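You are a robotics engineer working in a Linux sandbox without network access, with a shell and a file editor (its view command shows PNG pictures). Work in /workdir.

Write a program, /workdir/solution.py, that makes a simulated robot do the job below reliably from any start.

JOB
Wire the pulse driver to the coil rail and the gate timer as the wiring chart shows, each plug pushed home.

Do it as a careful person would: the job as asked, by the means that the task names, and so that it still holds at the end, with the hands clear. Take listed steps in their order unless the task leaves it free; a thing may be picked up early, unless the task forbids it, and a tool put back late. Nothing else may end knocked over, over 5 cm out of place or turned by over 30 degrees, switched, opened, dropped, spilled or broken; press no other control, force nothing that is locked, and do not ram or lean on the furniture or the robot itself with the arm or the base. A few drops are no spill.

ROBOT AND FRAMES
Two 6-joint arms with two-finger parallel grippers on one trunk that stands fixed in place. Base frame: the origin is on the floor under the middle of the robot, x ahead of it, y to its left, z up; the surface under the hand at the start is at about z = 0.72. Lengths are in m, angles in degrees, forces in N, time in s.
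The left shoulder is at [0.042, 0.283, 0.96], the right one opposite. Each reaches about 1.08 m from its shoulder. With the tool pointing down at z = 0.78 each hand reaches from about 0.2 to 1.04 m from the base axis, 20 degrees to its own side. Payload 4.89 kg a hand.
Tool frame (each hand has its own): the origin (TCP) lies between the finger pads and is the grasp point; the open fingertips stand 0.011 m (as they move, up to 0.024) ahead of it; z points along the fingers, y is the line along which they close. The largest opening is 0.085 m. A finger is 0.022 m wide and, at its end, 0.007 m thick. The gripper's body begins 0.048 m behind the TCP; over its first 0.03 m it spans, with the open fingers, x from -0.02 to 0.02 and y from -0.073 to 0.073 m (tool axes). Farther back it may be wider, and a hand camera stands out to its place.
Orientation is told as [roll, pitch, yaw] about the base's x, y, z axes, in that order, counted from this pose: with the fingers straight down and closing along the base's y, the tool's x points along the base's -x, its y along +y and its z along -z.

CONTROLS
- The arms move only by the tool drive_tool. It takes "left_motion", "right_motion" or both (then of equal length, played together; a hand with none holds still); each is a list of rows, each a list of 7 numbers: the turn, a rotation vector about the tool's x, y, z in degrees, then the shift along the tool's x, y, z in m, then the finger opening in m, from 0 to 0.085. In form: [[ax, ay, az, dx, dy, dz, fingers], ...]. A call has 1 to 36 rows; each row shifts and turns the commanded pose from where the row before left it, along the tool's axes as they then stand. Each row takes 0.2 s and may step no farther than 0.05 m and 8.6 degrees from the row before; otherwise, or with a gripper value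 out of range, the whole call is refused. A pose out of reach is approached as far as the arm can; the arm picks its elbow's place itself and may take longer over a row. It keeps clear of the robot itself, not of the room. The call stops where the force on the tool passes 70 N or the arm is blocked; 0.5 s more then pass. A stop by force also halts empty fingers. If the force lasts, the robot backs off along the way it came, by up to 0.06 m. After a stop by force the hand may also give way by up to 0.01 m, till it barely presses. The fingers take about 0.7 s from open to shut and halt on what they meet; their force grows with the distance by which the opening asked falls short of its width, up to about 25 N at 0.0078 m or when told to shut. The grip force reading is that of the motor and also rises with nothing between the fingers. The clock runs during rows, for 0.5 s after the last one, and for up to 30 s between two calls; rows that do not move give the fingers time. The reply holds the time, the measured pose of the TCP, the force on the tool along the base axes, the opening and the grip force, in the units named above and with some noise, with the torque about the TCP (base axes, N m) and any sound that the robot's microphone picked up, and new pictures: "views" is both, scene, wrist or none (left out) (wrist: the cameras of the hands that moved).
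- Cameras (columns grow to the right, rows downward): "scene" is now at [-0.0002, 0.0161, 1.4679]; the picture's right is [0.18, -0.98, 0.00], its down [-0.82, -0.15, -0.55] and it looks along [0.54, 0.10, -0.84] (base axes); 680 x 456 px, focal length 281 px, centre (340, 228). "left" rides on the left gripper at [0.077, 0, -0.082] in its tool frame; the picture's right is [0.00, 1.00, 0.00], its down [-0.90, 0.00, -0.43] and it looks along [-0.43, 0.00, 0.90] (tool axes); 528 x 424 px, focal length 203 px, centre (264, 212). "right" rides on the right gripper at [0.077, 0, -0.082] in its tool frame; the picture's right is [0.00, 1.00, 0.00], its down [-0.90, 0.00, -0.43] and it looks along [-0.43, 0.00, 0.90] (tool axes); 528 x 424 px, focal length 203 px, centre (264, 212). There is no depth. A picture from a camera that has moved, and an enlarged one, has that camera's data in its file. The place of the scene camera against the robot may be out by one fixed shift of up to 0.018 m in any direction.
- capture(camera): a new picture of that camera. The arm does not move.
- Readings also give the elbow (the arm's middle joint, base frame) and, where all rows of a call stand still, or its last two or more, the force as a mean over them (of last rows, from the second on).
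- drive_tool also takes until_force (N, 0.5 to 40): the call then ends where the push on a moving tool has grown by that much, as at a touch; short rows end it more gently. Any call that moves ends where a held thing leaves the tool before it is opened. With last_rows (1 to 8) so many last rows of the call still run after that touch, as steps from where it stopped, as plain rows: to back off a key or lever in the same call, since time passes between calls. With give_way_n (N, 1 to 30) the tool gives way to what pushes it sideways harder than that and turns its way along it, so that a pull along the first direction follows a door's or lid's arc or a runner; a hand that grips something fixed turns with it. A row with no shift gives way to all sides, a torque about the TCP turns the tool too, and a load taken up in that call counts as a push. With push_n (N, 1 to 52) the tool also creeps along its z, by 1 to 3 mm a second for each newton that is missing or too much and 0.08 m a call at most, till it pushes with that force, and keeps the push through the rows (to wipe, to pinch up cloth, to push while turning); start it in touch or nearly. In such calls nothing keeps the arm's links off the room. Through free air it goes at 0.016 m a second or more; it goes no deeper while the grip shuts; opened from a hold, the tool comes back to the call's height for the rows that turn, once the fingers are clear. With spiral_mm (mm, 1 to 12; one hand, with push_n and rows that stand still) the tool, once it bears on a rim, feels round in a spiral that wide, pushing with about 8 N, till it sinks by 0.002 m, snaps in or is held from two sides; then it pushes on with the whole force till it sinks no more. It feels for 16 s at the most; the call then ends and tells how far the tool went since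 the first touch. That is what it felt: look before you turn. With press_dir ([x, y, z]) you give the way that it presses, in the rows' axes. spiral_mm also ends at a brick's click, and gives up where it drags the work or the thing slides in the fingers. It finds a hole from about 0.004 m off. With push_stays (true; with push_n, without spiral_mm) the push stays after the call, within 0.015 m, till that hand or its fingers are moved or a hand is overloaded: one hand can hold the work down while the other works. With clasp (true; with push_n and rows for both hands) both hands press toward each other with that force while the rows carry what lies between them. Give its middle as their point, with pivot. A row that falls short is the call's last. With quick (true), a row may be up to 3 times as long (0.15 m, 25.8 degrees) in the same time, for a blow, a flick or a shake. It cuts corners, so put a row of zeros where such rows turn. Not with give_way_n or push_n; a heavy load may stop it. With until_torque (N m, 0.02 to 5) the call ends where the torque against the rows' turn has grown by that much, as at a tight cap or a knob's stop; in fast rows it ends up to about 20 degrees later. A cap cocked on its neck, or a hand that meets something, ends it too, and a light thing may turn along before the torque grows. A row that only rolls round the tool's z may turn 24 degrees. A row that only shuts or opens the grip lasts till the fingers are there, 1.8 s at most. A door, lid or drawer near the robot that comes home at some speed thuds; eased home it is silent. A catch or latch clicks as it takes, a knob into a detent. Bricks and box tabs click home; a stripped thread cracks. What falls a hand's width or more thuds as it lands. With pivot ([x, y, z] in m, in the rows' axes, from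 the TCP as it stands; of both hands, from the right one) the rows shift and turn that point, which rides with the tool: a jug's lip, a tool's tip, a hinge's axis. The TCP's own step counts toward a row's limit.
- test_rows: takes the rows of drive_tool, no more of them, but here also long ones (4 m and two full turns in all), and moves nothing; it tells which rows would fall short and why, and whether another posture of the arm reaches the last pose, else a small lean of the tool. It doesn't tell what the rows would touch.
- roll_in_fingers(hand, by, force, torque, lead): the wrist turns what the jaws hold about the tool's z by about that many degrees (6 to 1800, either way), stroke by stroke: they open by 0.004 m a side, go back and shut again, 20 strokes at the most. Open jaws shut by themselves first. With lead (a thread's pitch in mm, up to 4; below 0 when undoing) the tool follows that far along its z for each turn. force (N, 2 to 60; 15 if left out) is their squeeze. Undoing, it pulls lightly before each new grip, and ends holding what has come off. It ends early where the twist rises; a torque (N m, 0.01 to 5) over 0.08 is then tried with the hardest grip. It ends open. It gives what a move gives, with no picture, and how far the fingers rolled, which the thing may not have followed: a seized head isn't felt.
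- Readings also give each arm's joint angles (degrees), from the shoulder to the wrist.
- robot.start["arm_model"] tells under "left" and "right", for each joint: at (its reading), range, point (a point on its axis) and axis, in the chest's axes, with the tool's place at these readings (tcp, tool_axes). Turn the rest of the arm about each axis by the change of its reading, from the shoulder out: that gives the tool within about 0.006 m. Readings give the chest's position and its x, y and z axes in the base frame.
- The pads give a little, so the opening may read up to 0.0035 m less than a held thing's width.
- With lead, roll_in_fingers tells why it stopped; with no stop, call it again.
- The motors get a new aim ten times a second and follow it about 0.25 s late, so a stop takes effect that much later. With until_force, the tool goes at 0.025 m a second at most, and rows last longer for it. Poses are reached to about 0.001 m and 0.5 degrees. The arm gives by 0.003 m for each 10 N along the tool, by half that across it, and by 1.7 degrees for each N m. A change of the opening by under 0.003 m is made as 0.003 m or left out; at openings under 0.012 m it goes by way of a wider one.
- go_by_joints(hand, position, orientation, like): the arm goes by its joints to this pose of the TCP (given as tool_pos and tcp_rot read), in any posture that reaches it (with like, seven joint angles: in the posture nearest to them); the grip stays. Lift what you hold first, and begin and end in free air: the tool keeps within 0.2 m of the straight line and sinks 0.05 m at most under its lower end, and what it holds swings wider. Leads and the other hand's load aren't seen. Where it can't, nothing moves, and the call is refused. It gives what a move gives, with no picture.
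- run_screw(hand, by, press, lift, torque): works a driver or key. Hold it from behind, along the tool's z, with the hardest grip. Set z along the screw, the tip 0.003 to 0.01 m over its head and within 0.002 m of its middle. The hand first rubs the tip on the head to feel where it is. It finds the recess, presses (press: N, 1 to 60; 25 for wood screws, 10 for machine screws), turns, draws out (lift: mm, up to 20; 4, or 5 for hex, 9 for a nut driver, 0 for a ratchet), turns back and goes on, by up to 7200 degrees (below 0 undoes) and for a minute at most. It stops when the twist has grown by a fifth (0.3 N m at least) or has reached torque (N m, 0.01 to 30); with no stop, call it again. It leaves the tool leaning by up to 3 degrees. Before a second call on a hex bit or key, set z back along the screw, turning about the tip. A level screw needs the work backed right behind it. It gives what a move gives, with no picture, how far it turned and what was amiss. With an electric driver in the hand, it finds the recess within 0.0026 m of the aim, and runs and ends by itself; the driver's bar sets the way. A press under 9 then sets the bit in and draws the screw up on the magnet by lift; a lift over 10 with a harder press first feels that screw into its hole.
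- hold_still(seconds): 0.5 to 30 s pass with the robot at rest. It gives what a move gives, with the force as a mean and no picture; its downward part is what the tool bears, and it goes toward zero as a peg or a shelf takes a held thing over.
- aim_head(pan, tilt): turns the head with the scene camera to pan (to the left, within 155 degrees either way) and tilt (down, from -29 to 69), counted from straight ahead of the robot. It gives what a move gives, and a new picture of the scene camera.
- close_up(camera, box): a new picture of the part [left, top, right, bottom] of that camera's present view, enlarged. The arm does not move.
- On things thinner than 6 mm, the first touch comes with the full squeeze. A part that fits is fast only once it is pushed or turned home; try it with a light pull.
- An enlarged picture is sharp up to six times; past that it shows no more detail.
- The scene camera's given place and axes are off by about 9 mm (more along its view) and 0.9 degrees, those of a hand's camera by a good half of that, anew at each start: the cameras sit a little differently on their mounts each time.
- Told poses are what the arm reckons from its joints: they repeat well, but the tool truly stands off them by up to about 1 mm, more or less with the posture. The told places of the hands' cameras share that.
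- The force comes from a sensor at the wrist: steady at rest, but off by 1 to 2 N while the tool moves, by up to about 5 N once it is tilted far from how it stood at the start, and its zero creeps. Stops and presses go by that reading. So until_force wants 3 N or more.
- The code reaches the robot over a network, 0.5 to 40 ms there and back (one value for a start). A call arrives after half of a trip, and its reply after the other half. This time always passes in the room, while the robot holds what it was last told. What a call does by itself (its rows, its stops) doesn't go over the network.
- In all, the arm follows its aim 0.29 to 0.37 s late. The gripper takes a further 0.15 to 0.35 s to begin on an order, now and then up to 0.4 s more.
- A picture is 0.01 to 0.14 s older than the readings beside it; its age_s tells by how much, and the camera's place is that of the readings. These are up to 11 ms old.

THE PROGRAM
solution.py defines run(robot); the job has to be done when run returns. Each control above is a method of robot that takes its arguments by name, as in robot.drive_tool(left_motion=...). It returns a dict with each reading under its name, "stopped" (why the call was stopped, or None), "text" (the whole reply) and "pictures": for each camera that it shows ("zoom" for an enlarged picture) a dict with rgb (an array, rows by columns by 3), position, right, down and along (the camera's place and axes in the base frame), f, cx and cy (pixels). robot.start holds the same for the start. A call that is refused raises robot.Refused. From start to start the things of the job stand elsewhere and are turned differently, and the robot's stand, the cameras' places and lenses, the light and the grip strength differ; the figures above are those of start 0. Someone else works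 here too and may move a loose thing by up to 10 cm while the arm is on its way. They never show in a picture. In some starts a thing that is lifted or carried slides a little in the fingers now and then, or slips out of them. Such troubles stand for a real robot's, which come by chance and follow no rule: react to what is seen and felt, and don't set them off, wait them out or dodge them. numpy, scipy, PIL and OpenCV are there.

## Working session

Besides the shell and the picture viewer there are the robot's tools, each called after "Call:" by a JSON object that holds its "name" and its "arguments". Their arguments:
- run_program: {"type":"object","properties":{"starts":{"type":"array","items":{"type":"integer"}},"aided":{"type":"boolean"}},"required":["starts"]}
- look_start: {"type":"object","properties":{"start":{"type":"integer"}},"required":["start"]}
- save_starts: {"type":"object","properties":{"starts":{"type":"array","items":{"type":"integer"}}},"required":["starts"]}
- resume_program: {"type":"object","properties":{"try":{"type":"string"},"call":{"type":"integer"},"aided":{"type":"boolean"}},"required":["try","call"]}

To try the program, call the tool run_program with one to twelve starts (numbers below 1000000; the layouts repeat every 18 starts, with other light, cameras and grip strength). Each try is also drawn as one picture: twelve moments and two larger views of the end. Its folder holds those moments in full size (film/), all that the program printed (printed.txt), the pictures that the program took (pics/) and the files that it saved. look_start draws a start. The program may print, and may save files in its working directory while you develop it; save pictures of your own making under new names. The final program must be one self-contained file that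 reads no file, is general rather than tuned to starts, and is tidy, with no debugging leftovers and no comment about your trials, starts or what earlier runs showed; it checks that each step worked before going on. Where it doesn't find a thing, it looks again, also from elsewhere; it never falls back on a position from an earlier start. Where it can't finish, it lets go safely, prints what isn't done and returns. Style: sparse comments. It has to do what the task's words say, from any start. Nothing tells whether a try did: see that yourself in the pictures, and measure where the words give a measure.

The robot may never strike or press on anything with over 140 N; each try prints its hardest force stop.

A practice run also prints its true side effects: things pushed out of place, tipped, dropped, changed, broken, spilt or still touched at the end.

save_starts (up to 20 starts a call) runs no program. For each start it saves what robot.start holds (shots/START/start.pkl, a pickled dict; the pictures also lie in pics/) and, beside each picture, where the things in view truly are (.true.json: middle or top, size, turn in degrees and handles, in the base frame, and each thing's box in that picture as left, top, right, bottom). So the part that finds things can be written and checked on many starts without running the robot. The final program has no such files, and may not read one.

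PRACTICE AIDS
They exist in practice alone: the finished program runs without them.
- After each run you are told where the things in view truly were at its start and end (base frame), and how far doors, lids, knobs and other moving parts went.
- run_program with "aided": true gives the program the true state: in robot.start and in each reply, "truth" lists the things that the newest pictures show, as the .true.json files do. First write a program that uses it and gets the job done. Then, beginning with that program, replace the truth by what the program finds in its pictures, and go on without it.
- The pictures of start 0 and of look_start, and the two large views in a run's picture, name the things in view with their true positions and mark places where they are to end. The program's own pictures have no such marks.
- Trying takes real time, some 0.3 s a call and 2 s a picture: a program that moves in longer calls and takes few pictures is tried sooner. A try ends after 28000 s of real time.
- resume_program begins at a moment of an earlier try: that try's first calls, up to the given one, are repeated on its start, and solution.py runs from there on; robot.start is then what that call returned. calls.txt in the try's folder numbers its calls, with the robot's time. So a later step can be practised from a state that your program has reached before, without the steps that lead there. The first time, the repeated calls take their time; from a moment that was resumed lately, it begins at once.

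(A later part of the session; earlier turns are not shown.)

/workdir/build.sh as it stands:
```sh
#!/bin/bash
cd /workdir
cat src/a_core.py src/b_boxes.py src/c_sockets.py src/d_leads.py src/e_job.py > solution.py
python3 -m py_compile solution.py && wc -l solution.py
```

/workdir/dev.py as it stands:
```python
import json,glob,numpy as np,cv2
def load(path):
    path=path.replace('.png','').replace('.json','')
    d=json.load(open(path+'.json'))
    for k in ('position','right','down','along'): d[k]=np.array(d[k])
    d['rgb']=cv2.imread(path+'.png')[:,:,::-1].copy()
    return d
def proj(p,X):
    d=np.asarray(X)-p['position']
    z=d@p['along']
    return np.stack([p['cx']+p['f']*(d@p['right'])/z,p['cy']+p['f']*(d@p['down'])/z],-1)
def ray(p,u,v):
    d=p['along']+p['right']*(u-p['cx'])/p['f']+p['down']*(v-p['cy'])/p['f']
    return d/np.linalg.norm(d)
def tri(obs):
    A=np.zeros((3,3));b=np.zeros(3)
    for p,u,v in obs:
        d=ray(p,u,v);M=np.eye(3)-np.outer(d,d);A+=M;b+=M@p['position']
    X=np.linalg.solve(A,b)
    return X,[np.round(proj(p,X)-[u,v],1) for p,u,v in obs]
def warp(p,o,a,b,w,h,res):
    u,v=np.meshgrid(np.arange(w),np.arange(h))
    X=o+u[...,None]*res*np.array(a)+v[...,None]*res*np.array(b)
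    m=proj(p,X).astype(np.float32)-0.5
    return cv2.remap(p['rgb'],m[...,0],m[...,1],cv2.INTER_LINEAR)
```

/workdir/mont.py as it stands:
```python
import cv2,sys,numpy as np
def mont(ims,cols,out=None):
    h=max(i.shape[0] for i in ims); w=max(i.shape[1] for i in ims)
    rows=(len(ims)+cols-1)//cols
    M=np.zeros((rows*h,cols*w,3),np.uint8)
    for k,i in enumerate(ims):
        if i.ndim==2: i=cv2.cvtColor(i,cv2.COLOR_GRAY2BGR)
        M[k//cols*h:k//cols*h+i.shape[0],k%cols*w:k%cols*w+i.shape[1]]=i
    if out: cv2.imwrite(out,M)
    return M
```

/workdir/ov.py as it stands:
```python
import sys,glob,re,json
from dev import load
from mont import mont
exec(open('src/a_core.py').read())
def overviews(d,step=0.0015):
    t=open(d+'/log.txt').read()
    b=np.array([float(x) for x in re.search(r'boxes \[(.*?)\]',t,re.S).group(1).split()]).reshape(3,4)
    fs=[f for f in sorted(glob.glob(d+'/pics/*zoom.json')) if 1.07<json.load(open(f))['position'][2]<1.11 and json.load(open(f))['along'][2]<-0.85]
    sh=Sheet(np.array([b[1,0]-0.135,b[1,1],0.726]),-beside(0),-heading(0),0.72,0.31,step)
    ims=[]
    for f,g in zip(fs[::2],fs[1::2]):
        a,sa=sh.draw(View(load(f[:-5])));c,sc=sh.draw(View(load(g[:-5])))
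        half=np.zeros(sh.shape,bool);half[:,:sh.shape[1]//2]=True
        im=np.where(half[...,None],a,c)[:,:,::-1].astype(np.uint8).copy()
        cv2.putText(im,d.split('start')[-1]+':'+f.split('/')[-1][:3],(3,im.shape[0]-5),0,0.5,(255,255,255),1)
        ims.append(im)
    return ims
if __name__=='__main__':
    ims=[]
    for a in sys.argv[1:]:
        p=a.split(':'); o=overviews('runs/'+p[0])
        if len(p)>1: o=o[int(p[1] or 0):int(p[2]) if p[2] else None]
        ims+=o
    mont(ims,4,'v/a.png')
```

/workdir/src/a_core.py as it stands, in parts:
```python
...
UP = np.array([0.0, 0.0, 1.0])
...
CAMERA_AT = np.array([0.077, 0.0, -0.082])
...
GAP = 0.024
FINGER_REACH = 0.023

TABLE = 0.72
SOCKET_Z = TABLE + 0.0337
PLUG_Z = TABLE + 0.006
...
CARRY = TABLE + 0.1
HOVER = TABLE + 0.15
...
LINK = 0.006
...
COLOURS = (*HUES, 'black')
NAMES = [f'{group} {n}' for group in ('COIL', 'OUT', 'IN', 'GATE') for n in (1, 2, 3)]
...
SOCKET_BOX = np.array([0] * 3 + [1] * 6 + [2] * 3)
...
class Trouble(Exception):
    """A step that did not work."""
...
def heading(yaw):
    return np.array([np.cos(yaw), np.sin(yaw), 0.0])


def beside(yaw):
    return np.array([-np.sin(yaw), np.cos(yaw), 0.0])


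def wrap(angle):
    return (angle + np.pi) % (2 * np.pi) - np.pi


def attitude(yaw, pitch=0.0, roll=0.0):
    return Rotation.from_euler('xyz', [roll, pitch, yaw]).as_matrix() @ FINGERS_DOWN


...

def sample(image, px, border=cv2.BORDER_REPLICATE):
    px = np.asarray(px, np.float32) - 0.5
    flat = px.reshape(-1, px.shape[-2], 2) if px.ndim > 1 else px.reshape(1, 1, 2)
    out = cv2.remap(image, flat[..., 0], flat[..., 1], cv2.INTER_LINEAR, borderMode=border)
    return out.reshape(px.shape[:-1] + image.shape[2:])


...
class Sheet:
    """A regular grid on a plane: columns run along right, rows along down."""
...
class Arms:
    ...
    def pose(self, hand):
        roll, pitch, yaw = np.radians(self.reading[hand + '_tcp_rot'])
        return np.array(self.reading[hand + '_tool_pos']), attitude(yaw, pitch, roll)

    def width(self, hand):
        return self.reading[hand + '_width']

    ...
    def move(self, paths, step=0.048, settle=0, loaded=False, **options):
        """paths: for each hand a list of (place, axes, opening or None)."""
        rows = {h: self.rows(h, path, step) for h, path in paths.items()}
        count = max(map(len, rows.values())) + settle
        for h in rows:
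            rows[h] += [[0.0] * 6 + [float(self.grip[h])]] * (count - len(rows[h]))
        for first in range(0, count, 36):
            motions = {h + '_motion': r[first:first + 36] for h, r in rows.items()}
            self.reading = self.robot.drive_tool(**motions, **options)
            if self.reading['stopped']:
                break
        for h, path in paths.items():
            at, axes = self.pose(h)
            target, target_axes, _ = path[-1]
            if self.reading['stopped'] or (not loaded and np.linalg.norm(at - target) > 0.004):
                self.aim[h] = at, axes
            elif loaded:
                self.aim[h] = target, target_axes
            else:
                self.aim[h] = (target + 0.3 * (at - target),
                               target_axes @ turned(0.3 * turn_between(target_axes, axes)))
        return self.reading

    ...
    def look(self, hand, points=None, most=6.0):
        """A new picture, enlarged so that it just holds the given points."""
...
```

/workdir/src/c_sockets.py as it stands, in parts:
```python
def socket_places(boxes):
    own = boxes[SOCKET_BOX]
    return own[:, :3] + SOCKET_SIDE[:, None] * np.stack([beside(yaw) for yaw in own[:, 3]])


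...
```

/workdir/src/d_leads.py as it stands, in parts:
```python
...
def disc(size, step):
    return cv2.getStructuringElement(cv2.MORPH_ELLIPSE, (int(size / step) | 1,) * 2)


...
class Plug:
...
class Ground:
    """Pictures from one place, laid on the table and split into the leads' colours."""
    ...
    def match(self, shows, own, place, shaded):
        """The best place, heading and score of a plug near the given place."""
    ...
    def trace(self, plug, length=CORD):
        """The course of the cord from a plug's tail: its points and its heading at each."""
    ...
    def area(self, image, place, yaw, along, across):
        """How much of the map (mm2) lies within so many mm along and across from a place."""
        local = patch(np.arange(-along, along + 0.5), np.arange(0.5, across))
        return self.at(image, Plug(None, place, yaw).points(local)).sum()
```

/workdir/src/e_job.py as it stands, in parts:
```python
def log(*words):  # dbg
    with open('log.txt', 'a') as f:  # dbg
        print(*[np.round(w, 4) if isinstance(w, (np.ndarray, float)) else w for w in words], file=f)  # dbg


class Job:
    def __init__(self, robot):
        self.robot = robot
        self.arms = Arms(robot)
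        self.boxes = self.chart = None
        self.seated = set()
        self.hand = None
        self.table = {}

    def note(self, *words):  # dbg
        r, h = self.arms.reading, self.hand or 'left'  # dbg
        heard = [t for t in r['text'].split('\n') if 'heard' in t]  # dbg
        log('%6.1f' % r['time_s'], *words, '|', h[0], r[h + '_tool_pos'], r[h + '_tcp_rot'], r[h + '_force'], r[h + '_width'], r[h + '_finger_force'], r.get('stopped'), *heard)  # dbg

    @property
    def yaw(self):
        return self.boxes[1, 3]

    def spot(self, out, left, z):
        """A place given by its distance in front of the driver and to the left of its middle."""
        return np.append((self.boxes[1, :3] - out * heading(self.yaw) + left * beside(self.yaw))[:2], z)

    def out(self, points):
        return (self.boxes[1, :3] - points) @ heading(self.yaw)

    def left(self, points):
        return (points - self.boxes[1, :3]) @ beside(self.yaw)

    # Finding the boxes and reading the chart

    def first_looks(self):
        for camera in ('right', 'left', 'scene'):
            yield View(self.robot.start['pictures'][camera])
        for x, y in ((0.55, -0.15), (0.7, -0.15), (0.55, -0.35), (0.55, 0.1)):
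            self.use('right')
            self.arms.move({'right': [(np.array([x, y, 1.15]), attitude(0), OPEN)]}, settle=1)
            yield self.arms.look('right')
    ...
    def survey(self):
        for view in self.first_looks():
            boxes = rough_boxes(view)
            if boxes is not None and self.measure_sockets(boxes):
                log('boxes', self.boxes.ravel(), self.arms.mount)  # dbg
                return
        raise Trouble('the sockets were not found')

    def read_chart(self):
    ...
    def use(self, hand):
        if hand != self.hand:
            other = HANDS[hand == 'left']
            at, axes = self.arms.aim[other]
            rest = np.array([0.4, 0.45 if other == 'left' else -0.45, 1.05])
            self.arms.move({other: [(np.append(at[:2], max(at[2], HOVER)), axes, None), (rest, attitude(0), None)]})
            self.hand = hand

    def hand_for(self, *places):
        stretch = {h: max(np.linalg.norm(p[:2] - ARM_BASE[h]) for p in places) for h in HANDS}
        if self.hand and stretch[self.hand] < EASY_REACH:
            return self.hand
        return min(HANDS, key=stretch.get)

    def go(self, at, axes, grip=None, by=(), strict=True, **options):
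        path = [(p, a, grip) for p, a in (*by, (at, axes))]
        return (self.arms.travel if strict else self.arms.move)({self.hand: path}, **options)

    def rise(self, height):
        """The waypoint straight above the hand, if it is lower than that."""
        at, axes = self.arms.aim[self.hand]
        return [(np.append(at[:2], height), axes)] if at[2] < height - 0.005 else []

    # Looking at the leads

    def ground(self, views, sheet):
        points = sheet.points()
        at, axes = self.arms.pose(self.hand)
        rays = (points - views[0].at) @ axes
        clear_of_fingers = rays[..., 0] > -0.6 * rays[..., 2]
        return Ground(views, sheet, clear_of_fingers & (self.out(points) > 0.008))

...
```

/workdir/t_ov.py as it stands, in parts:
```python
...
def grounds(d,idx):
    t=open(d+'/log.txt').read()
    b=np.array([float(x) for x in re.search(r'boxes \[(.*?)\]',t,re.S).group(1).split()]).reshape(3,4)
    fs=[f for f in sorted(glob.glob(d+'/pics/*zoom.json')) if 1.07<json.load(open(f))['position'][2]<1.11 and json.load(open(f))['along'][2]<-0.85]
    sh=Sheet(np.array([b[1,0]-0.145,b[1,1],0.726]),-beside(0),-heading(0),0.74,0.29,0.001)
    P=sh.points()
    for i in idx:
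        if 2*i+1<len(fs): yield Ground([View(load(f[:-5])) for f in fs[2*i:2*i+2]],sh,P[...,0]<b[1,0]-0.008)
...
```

View /workdir/v/a.png

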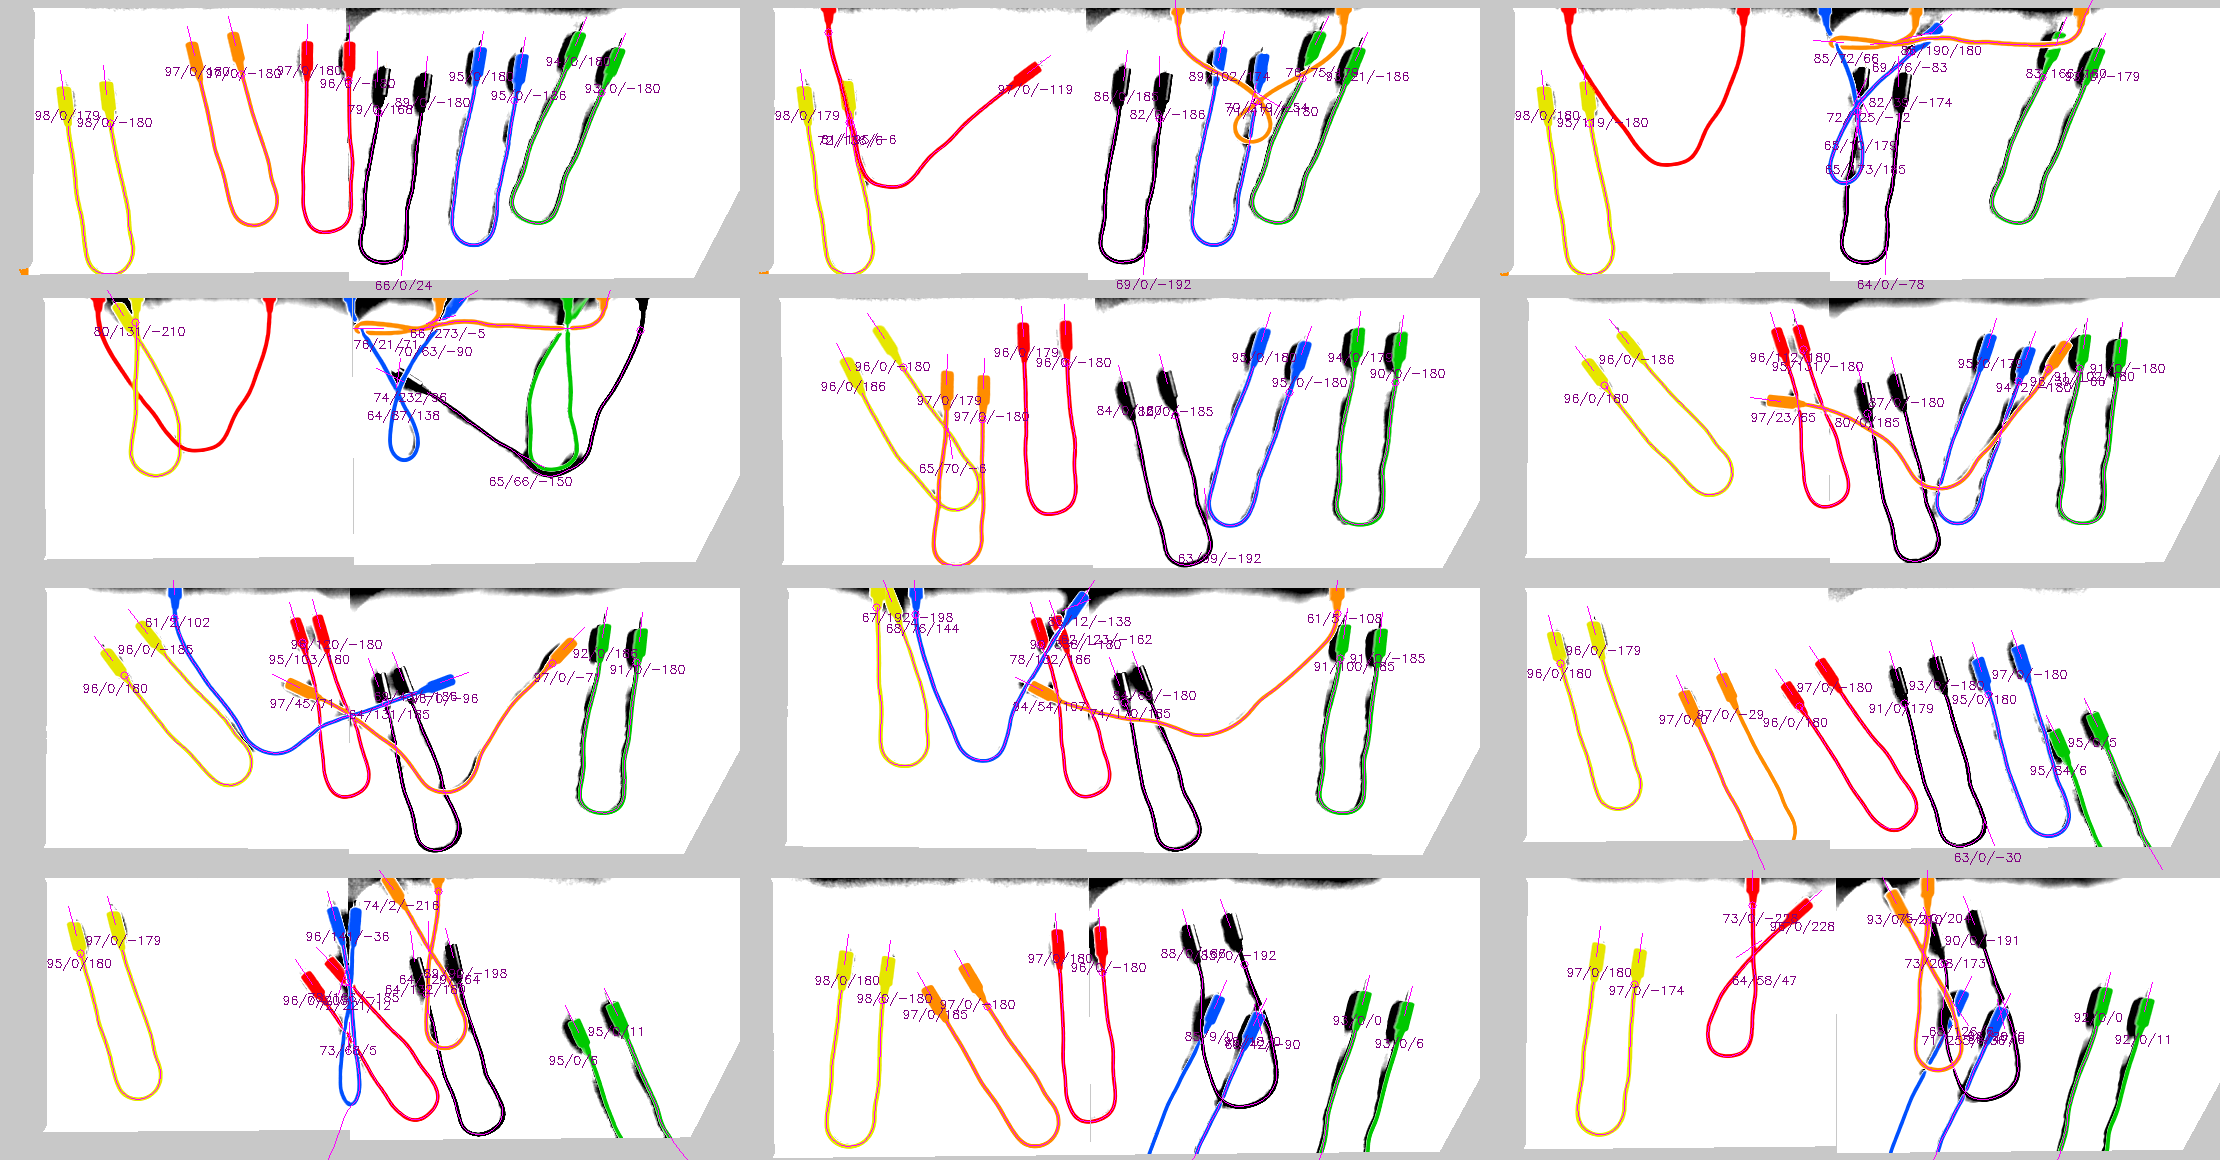

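```bash
cd /workdir; python3 - <<'E'
s=open('src/e_job.py').read()
a=s.index("    # Looking at the leads")
head=s[:a]
head=head.replace("""        self.table = {}
""","""        self.setbacks = dict.fromkeys(COLOURS, 0)
        self.scene = self.held = None
""")
head=head.replace('''class Job:
''','''class Grip:
    """Where the fingers take a lead: its heading there, and how far behind the plug's middle that is."""

    def __init__(self, place, along, behind, gap, landing=None, covered=False):
        self.place, self.along, self.behind, self.gap = place, along, behind, gap
        self.landing, self.covered = landing, covered
        self.on_cord = behind > 0.02


class Job:
''')
head=head.replace('''    # Finding the boxes and''','''    @property
    def sockets(self):
        return socket_places(self.boxes)

    def partner(self, socket):
        return next(k for k in range(12) if k != socket and self.chart[k] == self.chart[socket])

    # Finding the boxes and''')
body='''    def facing(self, along):
        """The hand's heading for gripping something that runs this way."""
        turn = wrap(along - self.yaw)
        return self.yaw + (turn if abs(turn) < WIDEST_TURN else wrap(turn + np.pi))

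    def has_room(self, place, yaw):
        """Whether the gripper's body clears the boxes when it is down there."""
        turn = yaw - self.yaw
        return self.out(place) > 0.004 + 0.02 * abs(np.cos(turn)) + 0.057 * abs(np.sin(turn))

    # Looking at the leads

    def ground(self, views, sheet):
        points = sheet.points()
        rays = (points - views[0].at) @ self.arms.pose(self.hand)[1]
        clear_of_fingers = rays[..., 0] > -0.6 * rays[..., 2]
        return Ground(views, sheet, clear_of_fingers & (self.out(points) > 0.004))

    def overview(self, left=0.0):
        self.go(self.spot(0.11, left, TABLE + 0.29), attitude(self.yaw), GAP, by=self.rise(HOVER), settle=1)
        views = [self.arms.look(self.hand, [self.spot(out, side, PLUG_Z) for out in (-0.02, 0.3) for side in half])
                 for half in ((0.35, -0.025), (0.025, -0.35))]
        sheet = Sheet(self.spot(0.155, 0, PLUG_Z), -beside(self.yaw), -heading(self.yaw), 0.74, 0.31, 0.001)
        self.scene = self.ground(views, sheet)

    def shadowed(self, ground, points):
        """Where raised points appear on the table's plane."""
        rays = points - ground.eye
        return ground.eye + rays * (PLUG_Z - ground.eye[2]) / rays[..., 2:]

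    def loose(self, ground, colour):
        """The plugs of a colour on the table, without those that are in their sockets."""
        inside = [self.shadowed(ground, self.sockets[k] - np.outer([0.014, 0.03], heading(self.yaw)))
                  for k in self.seated if self.chart[k] == colour]
        return [plug for plug in ground.plugs(colour)
                if all(np.linalg.norm(plug.place - p, axis=-1).min() > 0.012 for p in inside)]

    def inspect(self, plug):
        """Looks straight down on a plug; gives it as it lies now, and what lies around it."""
        yaw = self.yaw + np.clip(wrap(self.facing(plug.yaw) - self.yaw), -1.2, 1.2)
        at = np.append((plug.place + CAMERA_AT[0] * heading(yaw))[:2], HOVER)
        self.go(at, attitude(yaw), GAP, by=self.rise(HOVER), settle=1)
        sheet = Sheet(plug.place - 0.02 * heading(plug.yaw), -beside(yaw), -heading(yaw), 0.2, 0.18, 0.0006)
        ground = self.ground([self.arms.look(self.hand, sheet.points()[::20, ::20])], sheet)
        near = [p for p in self.loose(ground, plug.colour)
                if np.linalg.norm(p.place - plug.place) < 0.018 and abs(wrap(p.yaw - plug.yaw)) < 0.6]
        if not near:
            raise Trouble(f'the {plug.colour} plug is not where it was')
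        return max(near, key=lambda p: p.score - 10 * np.linalg.norm(p.place - plug.place)), ground

    # Choosing what to do next

    def choose(self):
        """The next plug, its socket, and whether it only has to be laid aside to open its lead."""
        ground, options = self.scene, []
        for colour in COLOURS:
            free = [k for k in range(12) if self.chart[k] == colour and k not in self.seated]
            plugs = self.loose(ground, colour)[:len(free)] if free else []
            for plug in plugs:
                course, yaws = ground.trace(plug)
                foreign = ground.foreign(plug, course[:5])
                others = np.clip(sum(s for c, s in ground.sure.items() if c != colour), 0, 1)
                plug.under = int((ground.at(others, course) > 0.6).sum())
                cost = (ground.area(foreign, plug.place, plug.yaw, 12, 21) / 8 + 3 * min(plug.under, 6)
                        + 100 * (1 - plug.score) + 25 * self.setbacks[colour])
                socket, aside = free[0], False
                if len(free) == 1:
                    cost -= 80
                else:
                    far_end = next((p.place for p in plugs if p is not plug), course[-1])
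                    turning = yaws[-1] - yaws[0]
                    side = np.sign(turning if abs(turning) > 1.2 else (plug.place - far_end) @ beside(plug.yaw))
                    socket = free[int(side < 0)]
                    # The far end follows to the boxes unless the lead is drawn well open.
                    spread = side * self.left(self.sockets[socket] - far_end + self.boxes[1, :3])
                    aside = spread < 0.15
                    cost += 60 + 100 * abs(spread - 0.1) if aside else -100 * min(spread, 0.35)
                options.append((cost, plug, socket, aside))
                log('   ', colour, round(self.out(plug.place), 3), round(self.left(plug.place), 3), round(np.degrees(plug.yaw)), round(float(plug.score), 2), 'under', plug.under, NAMES[socket], aside, 'cost', round(float(cost)))  # dbg
        if not options:
            raise Trouble('no loose plug is in sight')
        return min(options, key=lambda o: o[0])[1:]

    def body_grip(self, plug, ground, course):
        """The best grip on the plug's body, or None if there is no room for the fingers."""
        if abs(wrap(plug.yaw - self.yaw)) > WIDEST_TURN:
            return None
        foreign = ground.foreign(plug, course[:5])
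        bodies = cv2.morphologyEx(foreign, cv2.MORPH_OPEN, disc(0.008, ground.sheet.step))
        grips = []
        for behind, off, gap in itertools.product((0, 4, -2, 8), (0, 2, -2, 4, -4), (26, 20)):
            place = plug.points(np.array([-behind, off]) / 1000)
            if (gap - 12) / 2 - abs(off) >= 2 and self.has_room(place, plug.yaw):
                cords, plugs = (ground.area(image, place, plug.yaw, 12, gap / 2 + 8) for image in (foreign, bodies))
                if plugs < 20:
                    cost = cords + 3 * plugs + 3 * abs(behind) + 3 * abs(off) + 26 - gap
                    grips.append((cost, cords, Grip(place, plug.yaw, behind / 1000, gap / 1000)))
        if not grips:
            return None
        _, cords, grip = min(grips, key=lambda g: g[0])
        if cords > 15:
            # Shut fingers come down clear of the cords, push them off the plug and only then open.
            middle = plug.points(np.array([-grip.behind, 0.0]))
            grip.covered = ground.area(foreign, middle, plug.yaw, 12, 5) > 8
            steps = np.array(list(itertools.product(range(-45, 46, 3), repeat=2))) / 1000 * grip.covered
            spots = [p for p in Plug(None, middle, plug.yaw).points(np.unique(steps, axis=0)) if self.has_room(p, plug.yaw)]
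            blocked = np.maximum(foreign, ~ground.seen)
            grip.landing = min(spots + [grip.place], key=lambda p: ground.area(blocked, p, plug.yaw, 14, 10)
                               + 1000 * np.linalg.norm(p - middle))
        log('    grip', grip.behind, grip.gap, 'cords', round(float(cords)), grip.covered, None if grip.landing is None else grip.landing - grip.place)  # dbg
        return grip

    def cord_grip(self, plug, ground, course):
        """A grip on a free stretch of the cord behind the plug."""
        foreign = np.maximum(ground.foreign(plug, course), ~ground.seen)
        grips = []
        for k in range(2, len(course) - 2):
            run = course[k - 2] - course[k + 2]
            along, behind = np.arctan2(run[1], run[0]), 0.026 + LINK * k
            if self.has_room(course[k], self.facing(along)):
                hidden = (1 - ground.at(ground.sure[plug.colour], course[k - 2:k + 3])).sum()
                cost = ground.area(foreign, course[k], along, 13, 17) + 15 * hidden + 500 * behind
                grips.append((cost, Grip(course[k], along, behind, 0.017)))
        if not grips:
            raise Trouble(f'the {plug.colour} lead cannot be reached')
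        log('    cord grip', *[round(float(g[0])) for g in grips])  # dbg
        return min(grips, key=lambda g: g[0])[1]

    def resting_place(self, socket):
        """A free place and heading where the plug for this socket lies easily, its lead drawn open."""
        ground, colour = self.scene, self.chart[socket]
        start = self.left(self.sockets[self.partner(socket)])
        side = np.sign(self.left(self.sockets[socket]) - start)
        taken = np.clip(sum(s for c, s in ground.sure.items() if c != colour) + ~ground.seen, 0, 1)
        places = []
        for wider, farther in itertools.product(np.arange(0, 0.081, 0.01), (0, 0.015, 0.03, 0.045)):
            place = self.spot(0.085 + 0.35 * wider + farther, start + side * (0.19 + wider), PLUG_Z)
            yaw = self.yaw + side * (0.87 + 3.5 * wider + 4 * farther)
            cost = ground.area(taken, place, yaw, 28, 22) + 2 * ground.area(taken, place, yaw, 28, 8)
            places.append((cost + 400 * wider + 1000 * farther, place, yaw))
        return min(places, key=lambda p: p[0])[1:]

    # Taking a plug, laying it down and pushing it home

    def touch_down(self, place, axes):
        self.go(tips_at(place, -0.006), axes, strict=False, step=0.004, until_force=4)
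        return self.arms.pose(self.hand)[0][2] - FINGER_REACH - TABLE

    def take(self, plug, grip):
        arms, axes = self.arms, attitude(self.facing(grip.along))
        if grip.landing is None:
            self.go(tips_at(grip.place, 0.018), axes, grip.gap, by=[(tips_at(grip.place, 0.07), axes)], settle=1)
        else:
            height = 0.0145 if grip.covered else 0.0185
            self.go(tips_at(grip.landing, 0.045), axes, 0.0, by=[(tips_at(grip.landing, 0.07), axes)], settle=1)
            self.go(tips_at(grip.place, height), axes, by=[(tips_at(grip.landing, height), axes)], step=0.005, until_force=6)
            self.go(tips_at(grip.place, height), axes, grip.gap, strict=False, settle=1)
        height = self.touch_down(grip.place, axes)
        self.note('down', height)  # dbg
        if height > 0.0115:
            raise Trouble(f'something is in the way of the {plug.colour} plug')
        at = tips_at(grip.place, height + 0.001)
        arms.move({self.hand: [(at, axes, None), (at, axes, 0.0)]})
        self.held = grip
        self.note('shut')  # dbg
        self.robot.close_up(camera=self.hand, box=[198, 205, 330, 311])  # dbg
        least, most = (0.0012, 0.0095) if grip.on_cord else (0.0105, 0.014)
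        if not least < arms.width(self.hand) < most:
            self.held = None
            raise Trouble(f'the {plug.colour} plug was not gripped')
        at = arms.pose(self.hand)[0]
        grip.below = at[2] - PLUG_Z
        grip.ahead = 0.014 + (plug.place - at) @ heading(plug.yaw)

    def carry(self, path, gently):
        """Carries what is held; gently where its cord may catch on another."""
        options = dict(step=0.02, until_force=9) if gently else dict(step=0.035)
        try:
            self.go(*path[-1], by=path[:-1], settle=1, **options)
        finally:
            if self.arms.width(self.hand) < (0.001 if self.held.on_cord else 0.009):
                self.held = None
        if self.held is None:
            raise Trouble('the lead slipped out of the fingers')

    def lay_down(self, socket, gently=True):
        grip, (place, yaw) = self.held, self.resting_place(socket)
        at, axes = self.arms.aim[self.hand]
        turn = wrap(np.arctan2(-axes[1, 0], -axes[0, 0]) - self.yaw) + wrap(yaw - grip.along)
        new_axes = attitude(self.yaw + np.clip(turn, -WIDEST_TURN, WIDEST_TURN))
        place = place - grip.behind * heading(yaw)
        first = place + (0.025 * heading(yaw) if grip.on_cord else 0)
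        path = [(np.append(first[:2], CARRY), new_axes), (tips_at(first, 0.02), new_axes), (tips_at(place, 0.018), new_axes)]
        if at[2] < CARRY - 0.01:
            back = at - (0.03 * heading(grip.along) if grip.on_cord else 0)
            back = back if self.out(back) >= min(self.out(at), 0.07) else at
            path = [(back + 0.012 * UP, axes), (np.append(back[:2], CARRY), axes)] + path
        self.carry(path, gently)
        self.touch_down(place, new_axes)
        self.note('laid')  # dbg
        self.let_go()

    def let_go(self):
        if self.arms.grip[self.hand] == 0:
            self.go(*self.arms.aim[self.hand], 0.021, strict=False, loaded=True, settle=1)
        self.held = None

    def press(self, home, yaw, force):
        """A straight push toward home; tells whether the plug snapped in."""
        way, axes = heading(yaw), attitude(yaw)
        start = home + way * ((self.arms.aim[self.hand][0] - home) @ way)
        self.go(home + 0.02 * way, axes, by=[(start, axes)], strict=False, loaded=True, step=0.003, until_force=force)
        self.note('press', force, (self.arms.pose(self.hand)[0] - home) * 1000)  # dbg
        return 'snap' in self.arms.reading['text']

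    def feel_for_hole(self):
        arms, hand = self.arms, self.hand
        arms.reading = self.robot.drive_tool(**{hand + '_motion': [[0.0] * 7] * 3}, push_n=14, spiral_mm=6, press_dir=[-1, 0, 0])
        arms.aim[hand] = arms.pose(hand)
        self.note('spiral')  # dbg
        return 'snap' in arms.reading['text']

    def grip_in_socket(self, socket):
        """Lets a plug that is part way in find its line, and grips it anew; gives the hand's place at home."""
        yaw = self.boxes[SOCKET_BOX[socket], 3]
        home = self.sockets[socket] - 0.014 * heading(yaw) + 0.018 * UP
        self.let_go()
        at = home - 0.005 * heading(yaw)
        self.arms.move({self.hand: [(at, attitude(yaw), None), (at, attitude(yaw), 0.0)]})
        self.note('regrip')  # dbg
        if self.arms.width(self.hand) < 0.0105:
            raise Trouble(f'the plug fell out of {NAMES[socket]}')
        self.held = Grip(at, yaw, 0.0, GAP)
        return home

    def plug_in(self, socket, gently):
        arms, hand, grip = self.arms, self.hand, self.held
        yaw = self.boxes[SOCKET_BOX[socket], 3]
        axes, way = attitude(yaw), heading(yaw)
        home = self.sockets[socket] - grip.ahead * way + grip.below * UP
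        ready = home - 0.022 * way
        across = ready - way * np.clip(self.out(grip.place) - self.out(ready), 0.01, 0.06)
        grip.along = yaw
        self.carry([*self.rise(CARRY), *[(np.append(p[:2], CARRY), axes) for p in (across, ready - 0.008 * way)]], gently)
        self.carry([(ready, axes)], False)
        self.note('ready', (arms.pose(hand)[0] - ready) * 1000, grip.ahead, grip.below)  # dbg
        self.robot.close_up(camera=hand, box=[198, 205, 330, 311])  # dbg

        def short():
            return (home - arms.pose(hand)[0]) @ way

        def here():
            return arms.pose(hand)[0] + short() * way

        snapped = self.press(home, yaw, 22)
        if not snapped and short() < 0.007:
            snapped = self.press(here(), yaw, 36)
        if not snapped and short() > 0.004:
            self.robot.close_up(camera=hand, box=[198, 205, 330, 311])  # dbg
            snapped = self.feel_for_hole() or (short() < 0.009 and self.press(here(), yaw, 36))
        if not snapped and short() < 0.0065:
            snapped = self.press(self.grip_in_socket(socket), yaw, 38)
        if not snapped:
            self.robot.close_up(camera=hand, box=[198, 205, 330, 311])  # dbg
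            self.go(here() - 0.03 * way, axes, strict=False, step=0.005)
            raise Trouble(f'the plug did not go into {NAMES[socket]}')
        self.seated.add(socket)
        self.let_go()

    def recover(self, socket):
        """After a setback: lays down what is still held and opens the fingers."""
        if self.held and self.arms.width(self.hand) > 0.0012:
            try:
                self.lay_down(socket)
            except Trouble as trouble:
                self.note('TROUBLE2', trouble)  # dbg
                at, axes = self.arms.aim[self.hand]
                if self.held:
                    at = at - max(0.08 - self.out(at), 0) * heading(self.yaw)
                    self.go(at, axes, strict=False, step=0.005, until_force=9)
                    self.touch_down(self.arms.aim[self.hand][0], axes)
        self.let_go()

    def step(self):
        plug, socket, aside = self.choose()
        colour, gently = plug.colour, plug.under > 0
        try:
            self.use(self.hand_for(plug.place, self.sockets[socket]))
            plug, ground = self.inspect(plug)
            self.note('take', colour, NAMES[socket], aside, gently, plug.place, np.degrees(plug.yaw), float(plug.score))  # dbg
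            course = ground.trace(plug, 0.09)[0]
            grip = self.body_grip(plug, ground, course) if self.setbacks[colour] % 3 < 2 else None
            grip = grip or self.cord_grip(plug, ground, course)
            self.take(plug, grip)
            if aside or grip.on_cord:
                self.lay_down(socket, gently)
                self.setbacks[colour] += 1
            else:
                self.plug_in(socket, gently)
                self.setbacks[colour] = 0
        except Trouble as trouble:
            self.note('TROUBLE', trouble)  # dbg
            self.setbacks[colour] += 1
            self.recover(socket)

    def wire(self):
        for _ in range(20):
            self.overview()
            if len(self.seated) == 12:
                break
            self.step()


def run(robot):
    job = Job(robot)
    try:
        job.survey()
        job.read_chart()
        job.wire()
    except Trouble as trouble:
        print(trouble)
    print(len(job.seated), 'seated')
'''
open('src/e_job.py','w').write(head+body)
s=open('src/a_core.py').read()
s=s.replace("FINGER_REACH = 0.023\n","FINGER_REACH = 0.023\nWIDEST_TURN = np.radians(105)\n")
s=s.replace('''def sample(''','''def tips_at(place, height):
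    """The TCP's place that puts the fingertips so high above the table."""
    return np.append(place[:2], TABLE + FINGER_REACH + height)


def sample(''')
s=s.replace("""                self.aim[h] = (target + 0.3 * (at - target),
""","""                trust = np.clip(np.abs(at - target) / 0.0018, 0.3, 0.9)
                self.aim[h] = (target + trust * (at - target),
""")
open('src/a_core.py','w').write(s)
s=open('ov.py').read()
s=s.replace("b[1,0]-0.135","b[1,0]-0.14").replace("0.72,0.31,step","0.72,0.32,step")
open('ov.py','w').write(s)
E
./build.sh
cat > lg.py <<'E'
import sys,glob,re
pat=sys.argv[2] if len(sys.argv)>2 else 'take|press|TROUBLE|spiral|regrip|laid|grip'
for d in sorted(glob.glob('runs/'+sys.argv[1]),key=lambda d:(d.split('_')[0],int(d.split('start')[-1]))):
    print('==',d[5:])
    for l in open(d+'/log.txt'):
        if re.search(pat,l):
            l=l.strip(); a=l.split('|')
            t=re.sub(r'\s+',' ',a[0])
            t=re.sub(r'(\.\d{3})\d+',r'\1',t)
            if len(a)>1:
                m=re.match(r' (\w) (\[.*?\]) (\[.*?\]) (\[.*?\]) (\S+) (\S+) (.*)',a[1])
                t+=' |'+m[1]+(' F'+m[4]+' w'+m[5] if re.search('press|TROUBLE|shut|spiral',l) else '')+(' SNAP' if 'snap' in l else '')+(' THUD' if 'thud' in l else '')
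            print(t[:170])
E
```

```text
1050 solution.py
```

Call:
{"name": "run_program", "arguments": {"starts": [0,1,2,3]}}

```text
start 0: the program ran to its end; ended at 495 s after 303 calls; force stops 0; side effects: wr black lead is still touched; picture: runs/008_start0/film.png
truly, at the start (base frame, m): red lead middle [0.47, 0.03, 0.723]; red plug middle [0.574, 0.051, 0.726], turned -90.0 degrees; red plug middle [0.574, 0.009, 0.726], turned -90.0 degrees; yellow lead middle [0.428, 0.255, 0.723]; yellow plug middle [0.529, 0.289, 0.726], turned -83.0 degrees; yellow plug middle [0.534, 0.248, 0.726], turned -83.0 degrees; blue lead middle [0.462, -0.124, 0.723]; blue plug middle [0.569, -0.12, 0.726], turned -99.0 degrees; blue plug middle [0.562, -0.161, 0.726], turned -99.0 degrees; green lead middle [0.48, -0.197, 0.723]; green plug middle [0.587, -0.217, 0.726], turned -112.0 degrees; green plug middle [0.571, -0.255, 0.726], turned -112.0 degrees; orange lead middle [0.477, 0.117, 0.723]; orange plug middle [0.575, 0.162, 0.726], turned -76.0 degrees; orange plug middle [0.585, 0.122, 0.726], turned -76.0 degrees; black lead middle [0.442, -0.032, 0.723]
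truly, at the end (base frame, m): red lead middle [0.471, 0.021, 0.723]; red plug middle [0.575, 0.022, 0.726], turned -96.0 degrees; red plug middle [0.574, 0.008, 0.726], turned -90.0 degrees; yellow lead middle [0.524, 0.132, 0.739]; yellow plug middle [0.621, 0.212, 0.754], turned -90.0 degrees; yellow plug middle [0.62, 0.052, 0.754], turned -90.0 degrees; blue lead middle [0.526, 0.09, 0.737]; blue plug middle [0.621, 0.176, 0.754], turned -90.0 degrees; blue plug middle [0.621, 0.016, 0.754], turned -89.0 degrees; green lead middle [0.505, -0.127, 0.733]; green plug middle [0.623, -0.036, 0.754], turned -90.0 degrees; green plug middle [0.528, -0.286, 0.727], turned -157.0 degrees; orange lead middle [0.528, -0.155, 0.735]; orange plug middle [0.623, -0.072, 0.754], turned -90.0 degrees; orange plug middle [0.622, -0.225, 0.754], turned -90.0 degrees; black lead middle [0.524, -0.183, 0.737]
9 seated

start 1: the program ran to its end; ended at 572 s after 331 calls; force stops 0; side effects: wr orange lead is still touched; wr black lead is still touched; picture: runs/008_start1/film.png
truly, at the start (base frame, m): red lead middle [0.479, 0.008, 0.723]; red plug middle [0.583, 0.032, 0.726], turned -88.0 degrees; red plug middle [0.584, -0.01, 0.726], turned -88.0 degrees; yellow lead middle [0.477, 0.13, 0.723]; yellow plug middle [0.55, 0.201, 0.726], turned -64.0 degrees; yellow plug middle [0.581, 0.167, 0.726], turned -58.0 degrees; blue lead middle [0.469, -0.188, 0.723]; blue plug middle [0.575, -0.201, 0.726], turned -108.0 degrees; blue plug middle [0.562, -0.241, 0.726], turned -108.0 degrees; green lead middle [0.469, -0.306, 0.723]; green plug middle [0.577, -0.296, 0.726], turned -96.0 degrees; green plug middle [0.573, -0.338, 0.726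], turned -96.0 degrees; orange lead middle [0.43, 0.096, 0.725]; orange plug middle [0.539, 0.108, 0.726], turned -92.0 degrees; orange plug middle [0.534, 0.072, 0.726], turned -92.0 degrees; black lead middle [0.429, -0.116, 0.723]
truly, at the end (base frame, m): red lead middle [0.525, 0.116, 0.739]; red plug middle [0.621, 0.198, 0.754], turned -90.0 degrees; red plug middle [0.621, 0.038, 0.755], turned -90.0 degrees; yellow lead middle [0.525, 0.081, 0.739]; yellow plug middle [0.621, 0.162, 0.753], turned -90.0 degrees; yellow plug middle [0.62, 0.002, 0.754], turned -89.0 degrees; blue lead middle [0.525, 0.045, 0.736]; blue plug middle [0.621, 0.126, 0.754], turned -90.0 degrees; blue plug middle [0.619, -0.034, 0.753], turned -90.0 degrees; green lead middle [0.528, -0.175, 0.737]; green plug middle [0.622, -0.086, 0.754], turned -89.0 degrees; green plug middle [0.623, -0.239, 0.754], turned -90.0 degrees; orange lead middle [0.526, -0.193, 0.734]; orange plug middle [0.623, -0.122, 0.754], turned -90.0 degrees; orange plug middle [0.621, -0.275, 0.754], turned -90.0 degrees; black lead middle [0.479, -0.167, 0.726]
10 seated

start 2: the program ran to its end; ended at 418 s after 262 calls; force stops 0; side effects: none; picture: runs/008_start2/film.png
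truly, at the start (base frame, m): red lead middle [0.334, 0.023, 0.723]; red plug middle [0.409, 0.098, 0.726], turned -56.0 degrees; red plug middle [0.432, 0.064, 0.726], turned -56.0 degrees; yellow lead middle [0.363, 0.292, 0.723]; yellow plug middle [0.458, 0.339, 0.726], turned -76.0 degrees; yellow plug middle [0.469, 0.298, 0.726], turned -76.0 degrees; blue lead middle [0.339, -0.144, 0.723]; blue plug middle [0.432, -0.092, 0.726], turned -72.0 degrees; blue plug middle [0.445, -0.132, 0.726], turned -72.0 degrees; green lead middle [0.274, -0.232, 0.723]; green plug middle [0.363, -0.169, 0.726], turned -66.0 degrees; green plug middle [0.38, -0.207, 0.726], turned -66.0 degrees; orange lead middle [0.314, 0.141, 0.723]; orange plug middle [0.402, 0.204, 0.726], turned -66.0 degrees; orange plug middle [0.419, 0.166, 0.726], turned -66.0 degrees; black lead middle [0.327, -0.059, 0.723]
truly, at the end (base frame, m): red lead middle [0.425, 0.217, 0.74]; red plug middle [0.521, 0.138, 0.754], turned 90.0 degrees; red plug middle [0.521, 0.298, 0.754], turned 90.0 degrees; yellow lead middle [0.428, 0.178, 0.748]; yellow plug middle [0.521, 0.262, 0.754], turned -90.0 degrees; yellow plug middle [0.519, 0.102, 0.755], turned -90.0 degrees; blue lead middle [0.426, 0.14, 0.739]; blue plug middle [0.521, 0.226, 0.754], turned -90.0 degrees; blue plug middle [0.521, 0.066, 0.754], turned -90.0 degrees; green lead middle [0.423, -0.062, 0.74]; green plug middle [0.522, 0.014, 0.754], turned -90.0 degrees; green plug middle [0.523, -0.139, 0.754], turned -90.0 degrees; orange lead middle [0.423, -0.097, 0.738]; orange plug middle [0.522, -0.022, 0.754], turned -90.0 degrees; orange plug middle [0.523, -0.175, 0.754], turned -91.0 degrees; black lead middle [0.327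, -0.059, 0.723]
10 seated

start 3: the program ran to its end; ended at 446 s after 259 calls; force stops 0; side effects: none; picture: runs/008_start3/film.png
truly, at the start (base frame, m): red lead middle [0.464, -0.037, 0.723]; red plug middle [0.567, -0.009, 0.726], turned -86.0 degrees; red plug middle [0.57, -0.051, 0.726], turned -86.0 degrees; yellow lead middle [0.442, 0.193, 0.723]; yellow plug middle [0.548, 0.199, 0.726], turned -98.0 degrees; yellow plug middle [0.542, 0.158, 0.726], turned -98.0 degrees; blue lead middle [0.399, -0.137, 0.723]; blue plug middle [0.503, -0.16, 0.726], turned -114.0 degrees; blue plug middle [0.486, -0.198, 0.726], turned -114.0 degrees; green lead middle [0.399, -0.297, 0.723]; green plug middle [0.508, -0.303, 0.726], turned -104.0 degrees; green plug middle [0.497, -0.343, 0.726], turned -104.0 degrees; orange lead middle [0.435, 0.04, 0.723]; orange plug middle [0.516, 0.113, 0.726], turned -60.0 degrees; orange plug middle [0.537, 0.077, 0.726], turned -60.0 degrees; black lead middle [0.476, -0.182, 0.726]
truly, at the end (base frame, m): red lead middle [0.525, 0.116, 0.736]; red plug middle [0.62, 0.197, 0.753], turned -88.0 degrees; red plug middle [0.621, 0.038, 0.754], turned -90.0 degrees; yellow lead middle [0.533, 0.093, 0.731]; yellow plug middle [0.616, 0.215, 0.726], turned -43.0 degrees; yellow plug middle [0.619, 0.002, 0.754], turned -90.0 degrees; blue lead middle [0.497, 0.005, 0.727]; blue plug middle [0.612, 0.126, 0.728], turned -67.0 degrees; blue plug middle [0.486, -0.168, 0.726], turned -177.0 degrees; green lead middle [0.527, -0.138, 0.742]; green plug middle [0.62, -0.086, 0.754], turned -90.0 degrees; green plug middle [0.622, -0.239, 0.754], turned -90.0 degrees; orange lead middle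 [0.508, -0.148, 0.734]; orange plug middle [0.439, 0.026, 0.726], turned 31.0 degrees; orange plug middle [0.622, -0.275, 0.754], turned -91.0 degrees; black lead middle [0.507, -0.189, 0.738]
7 seated
```

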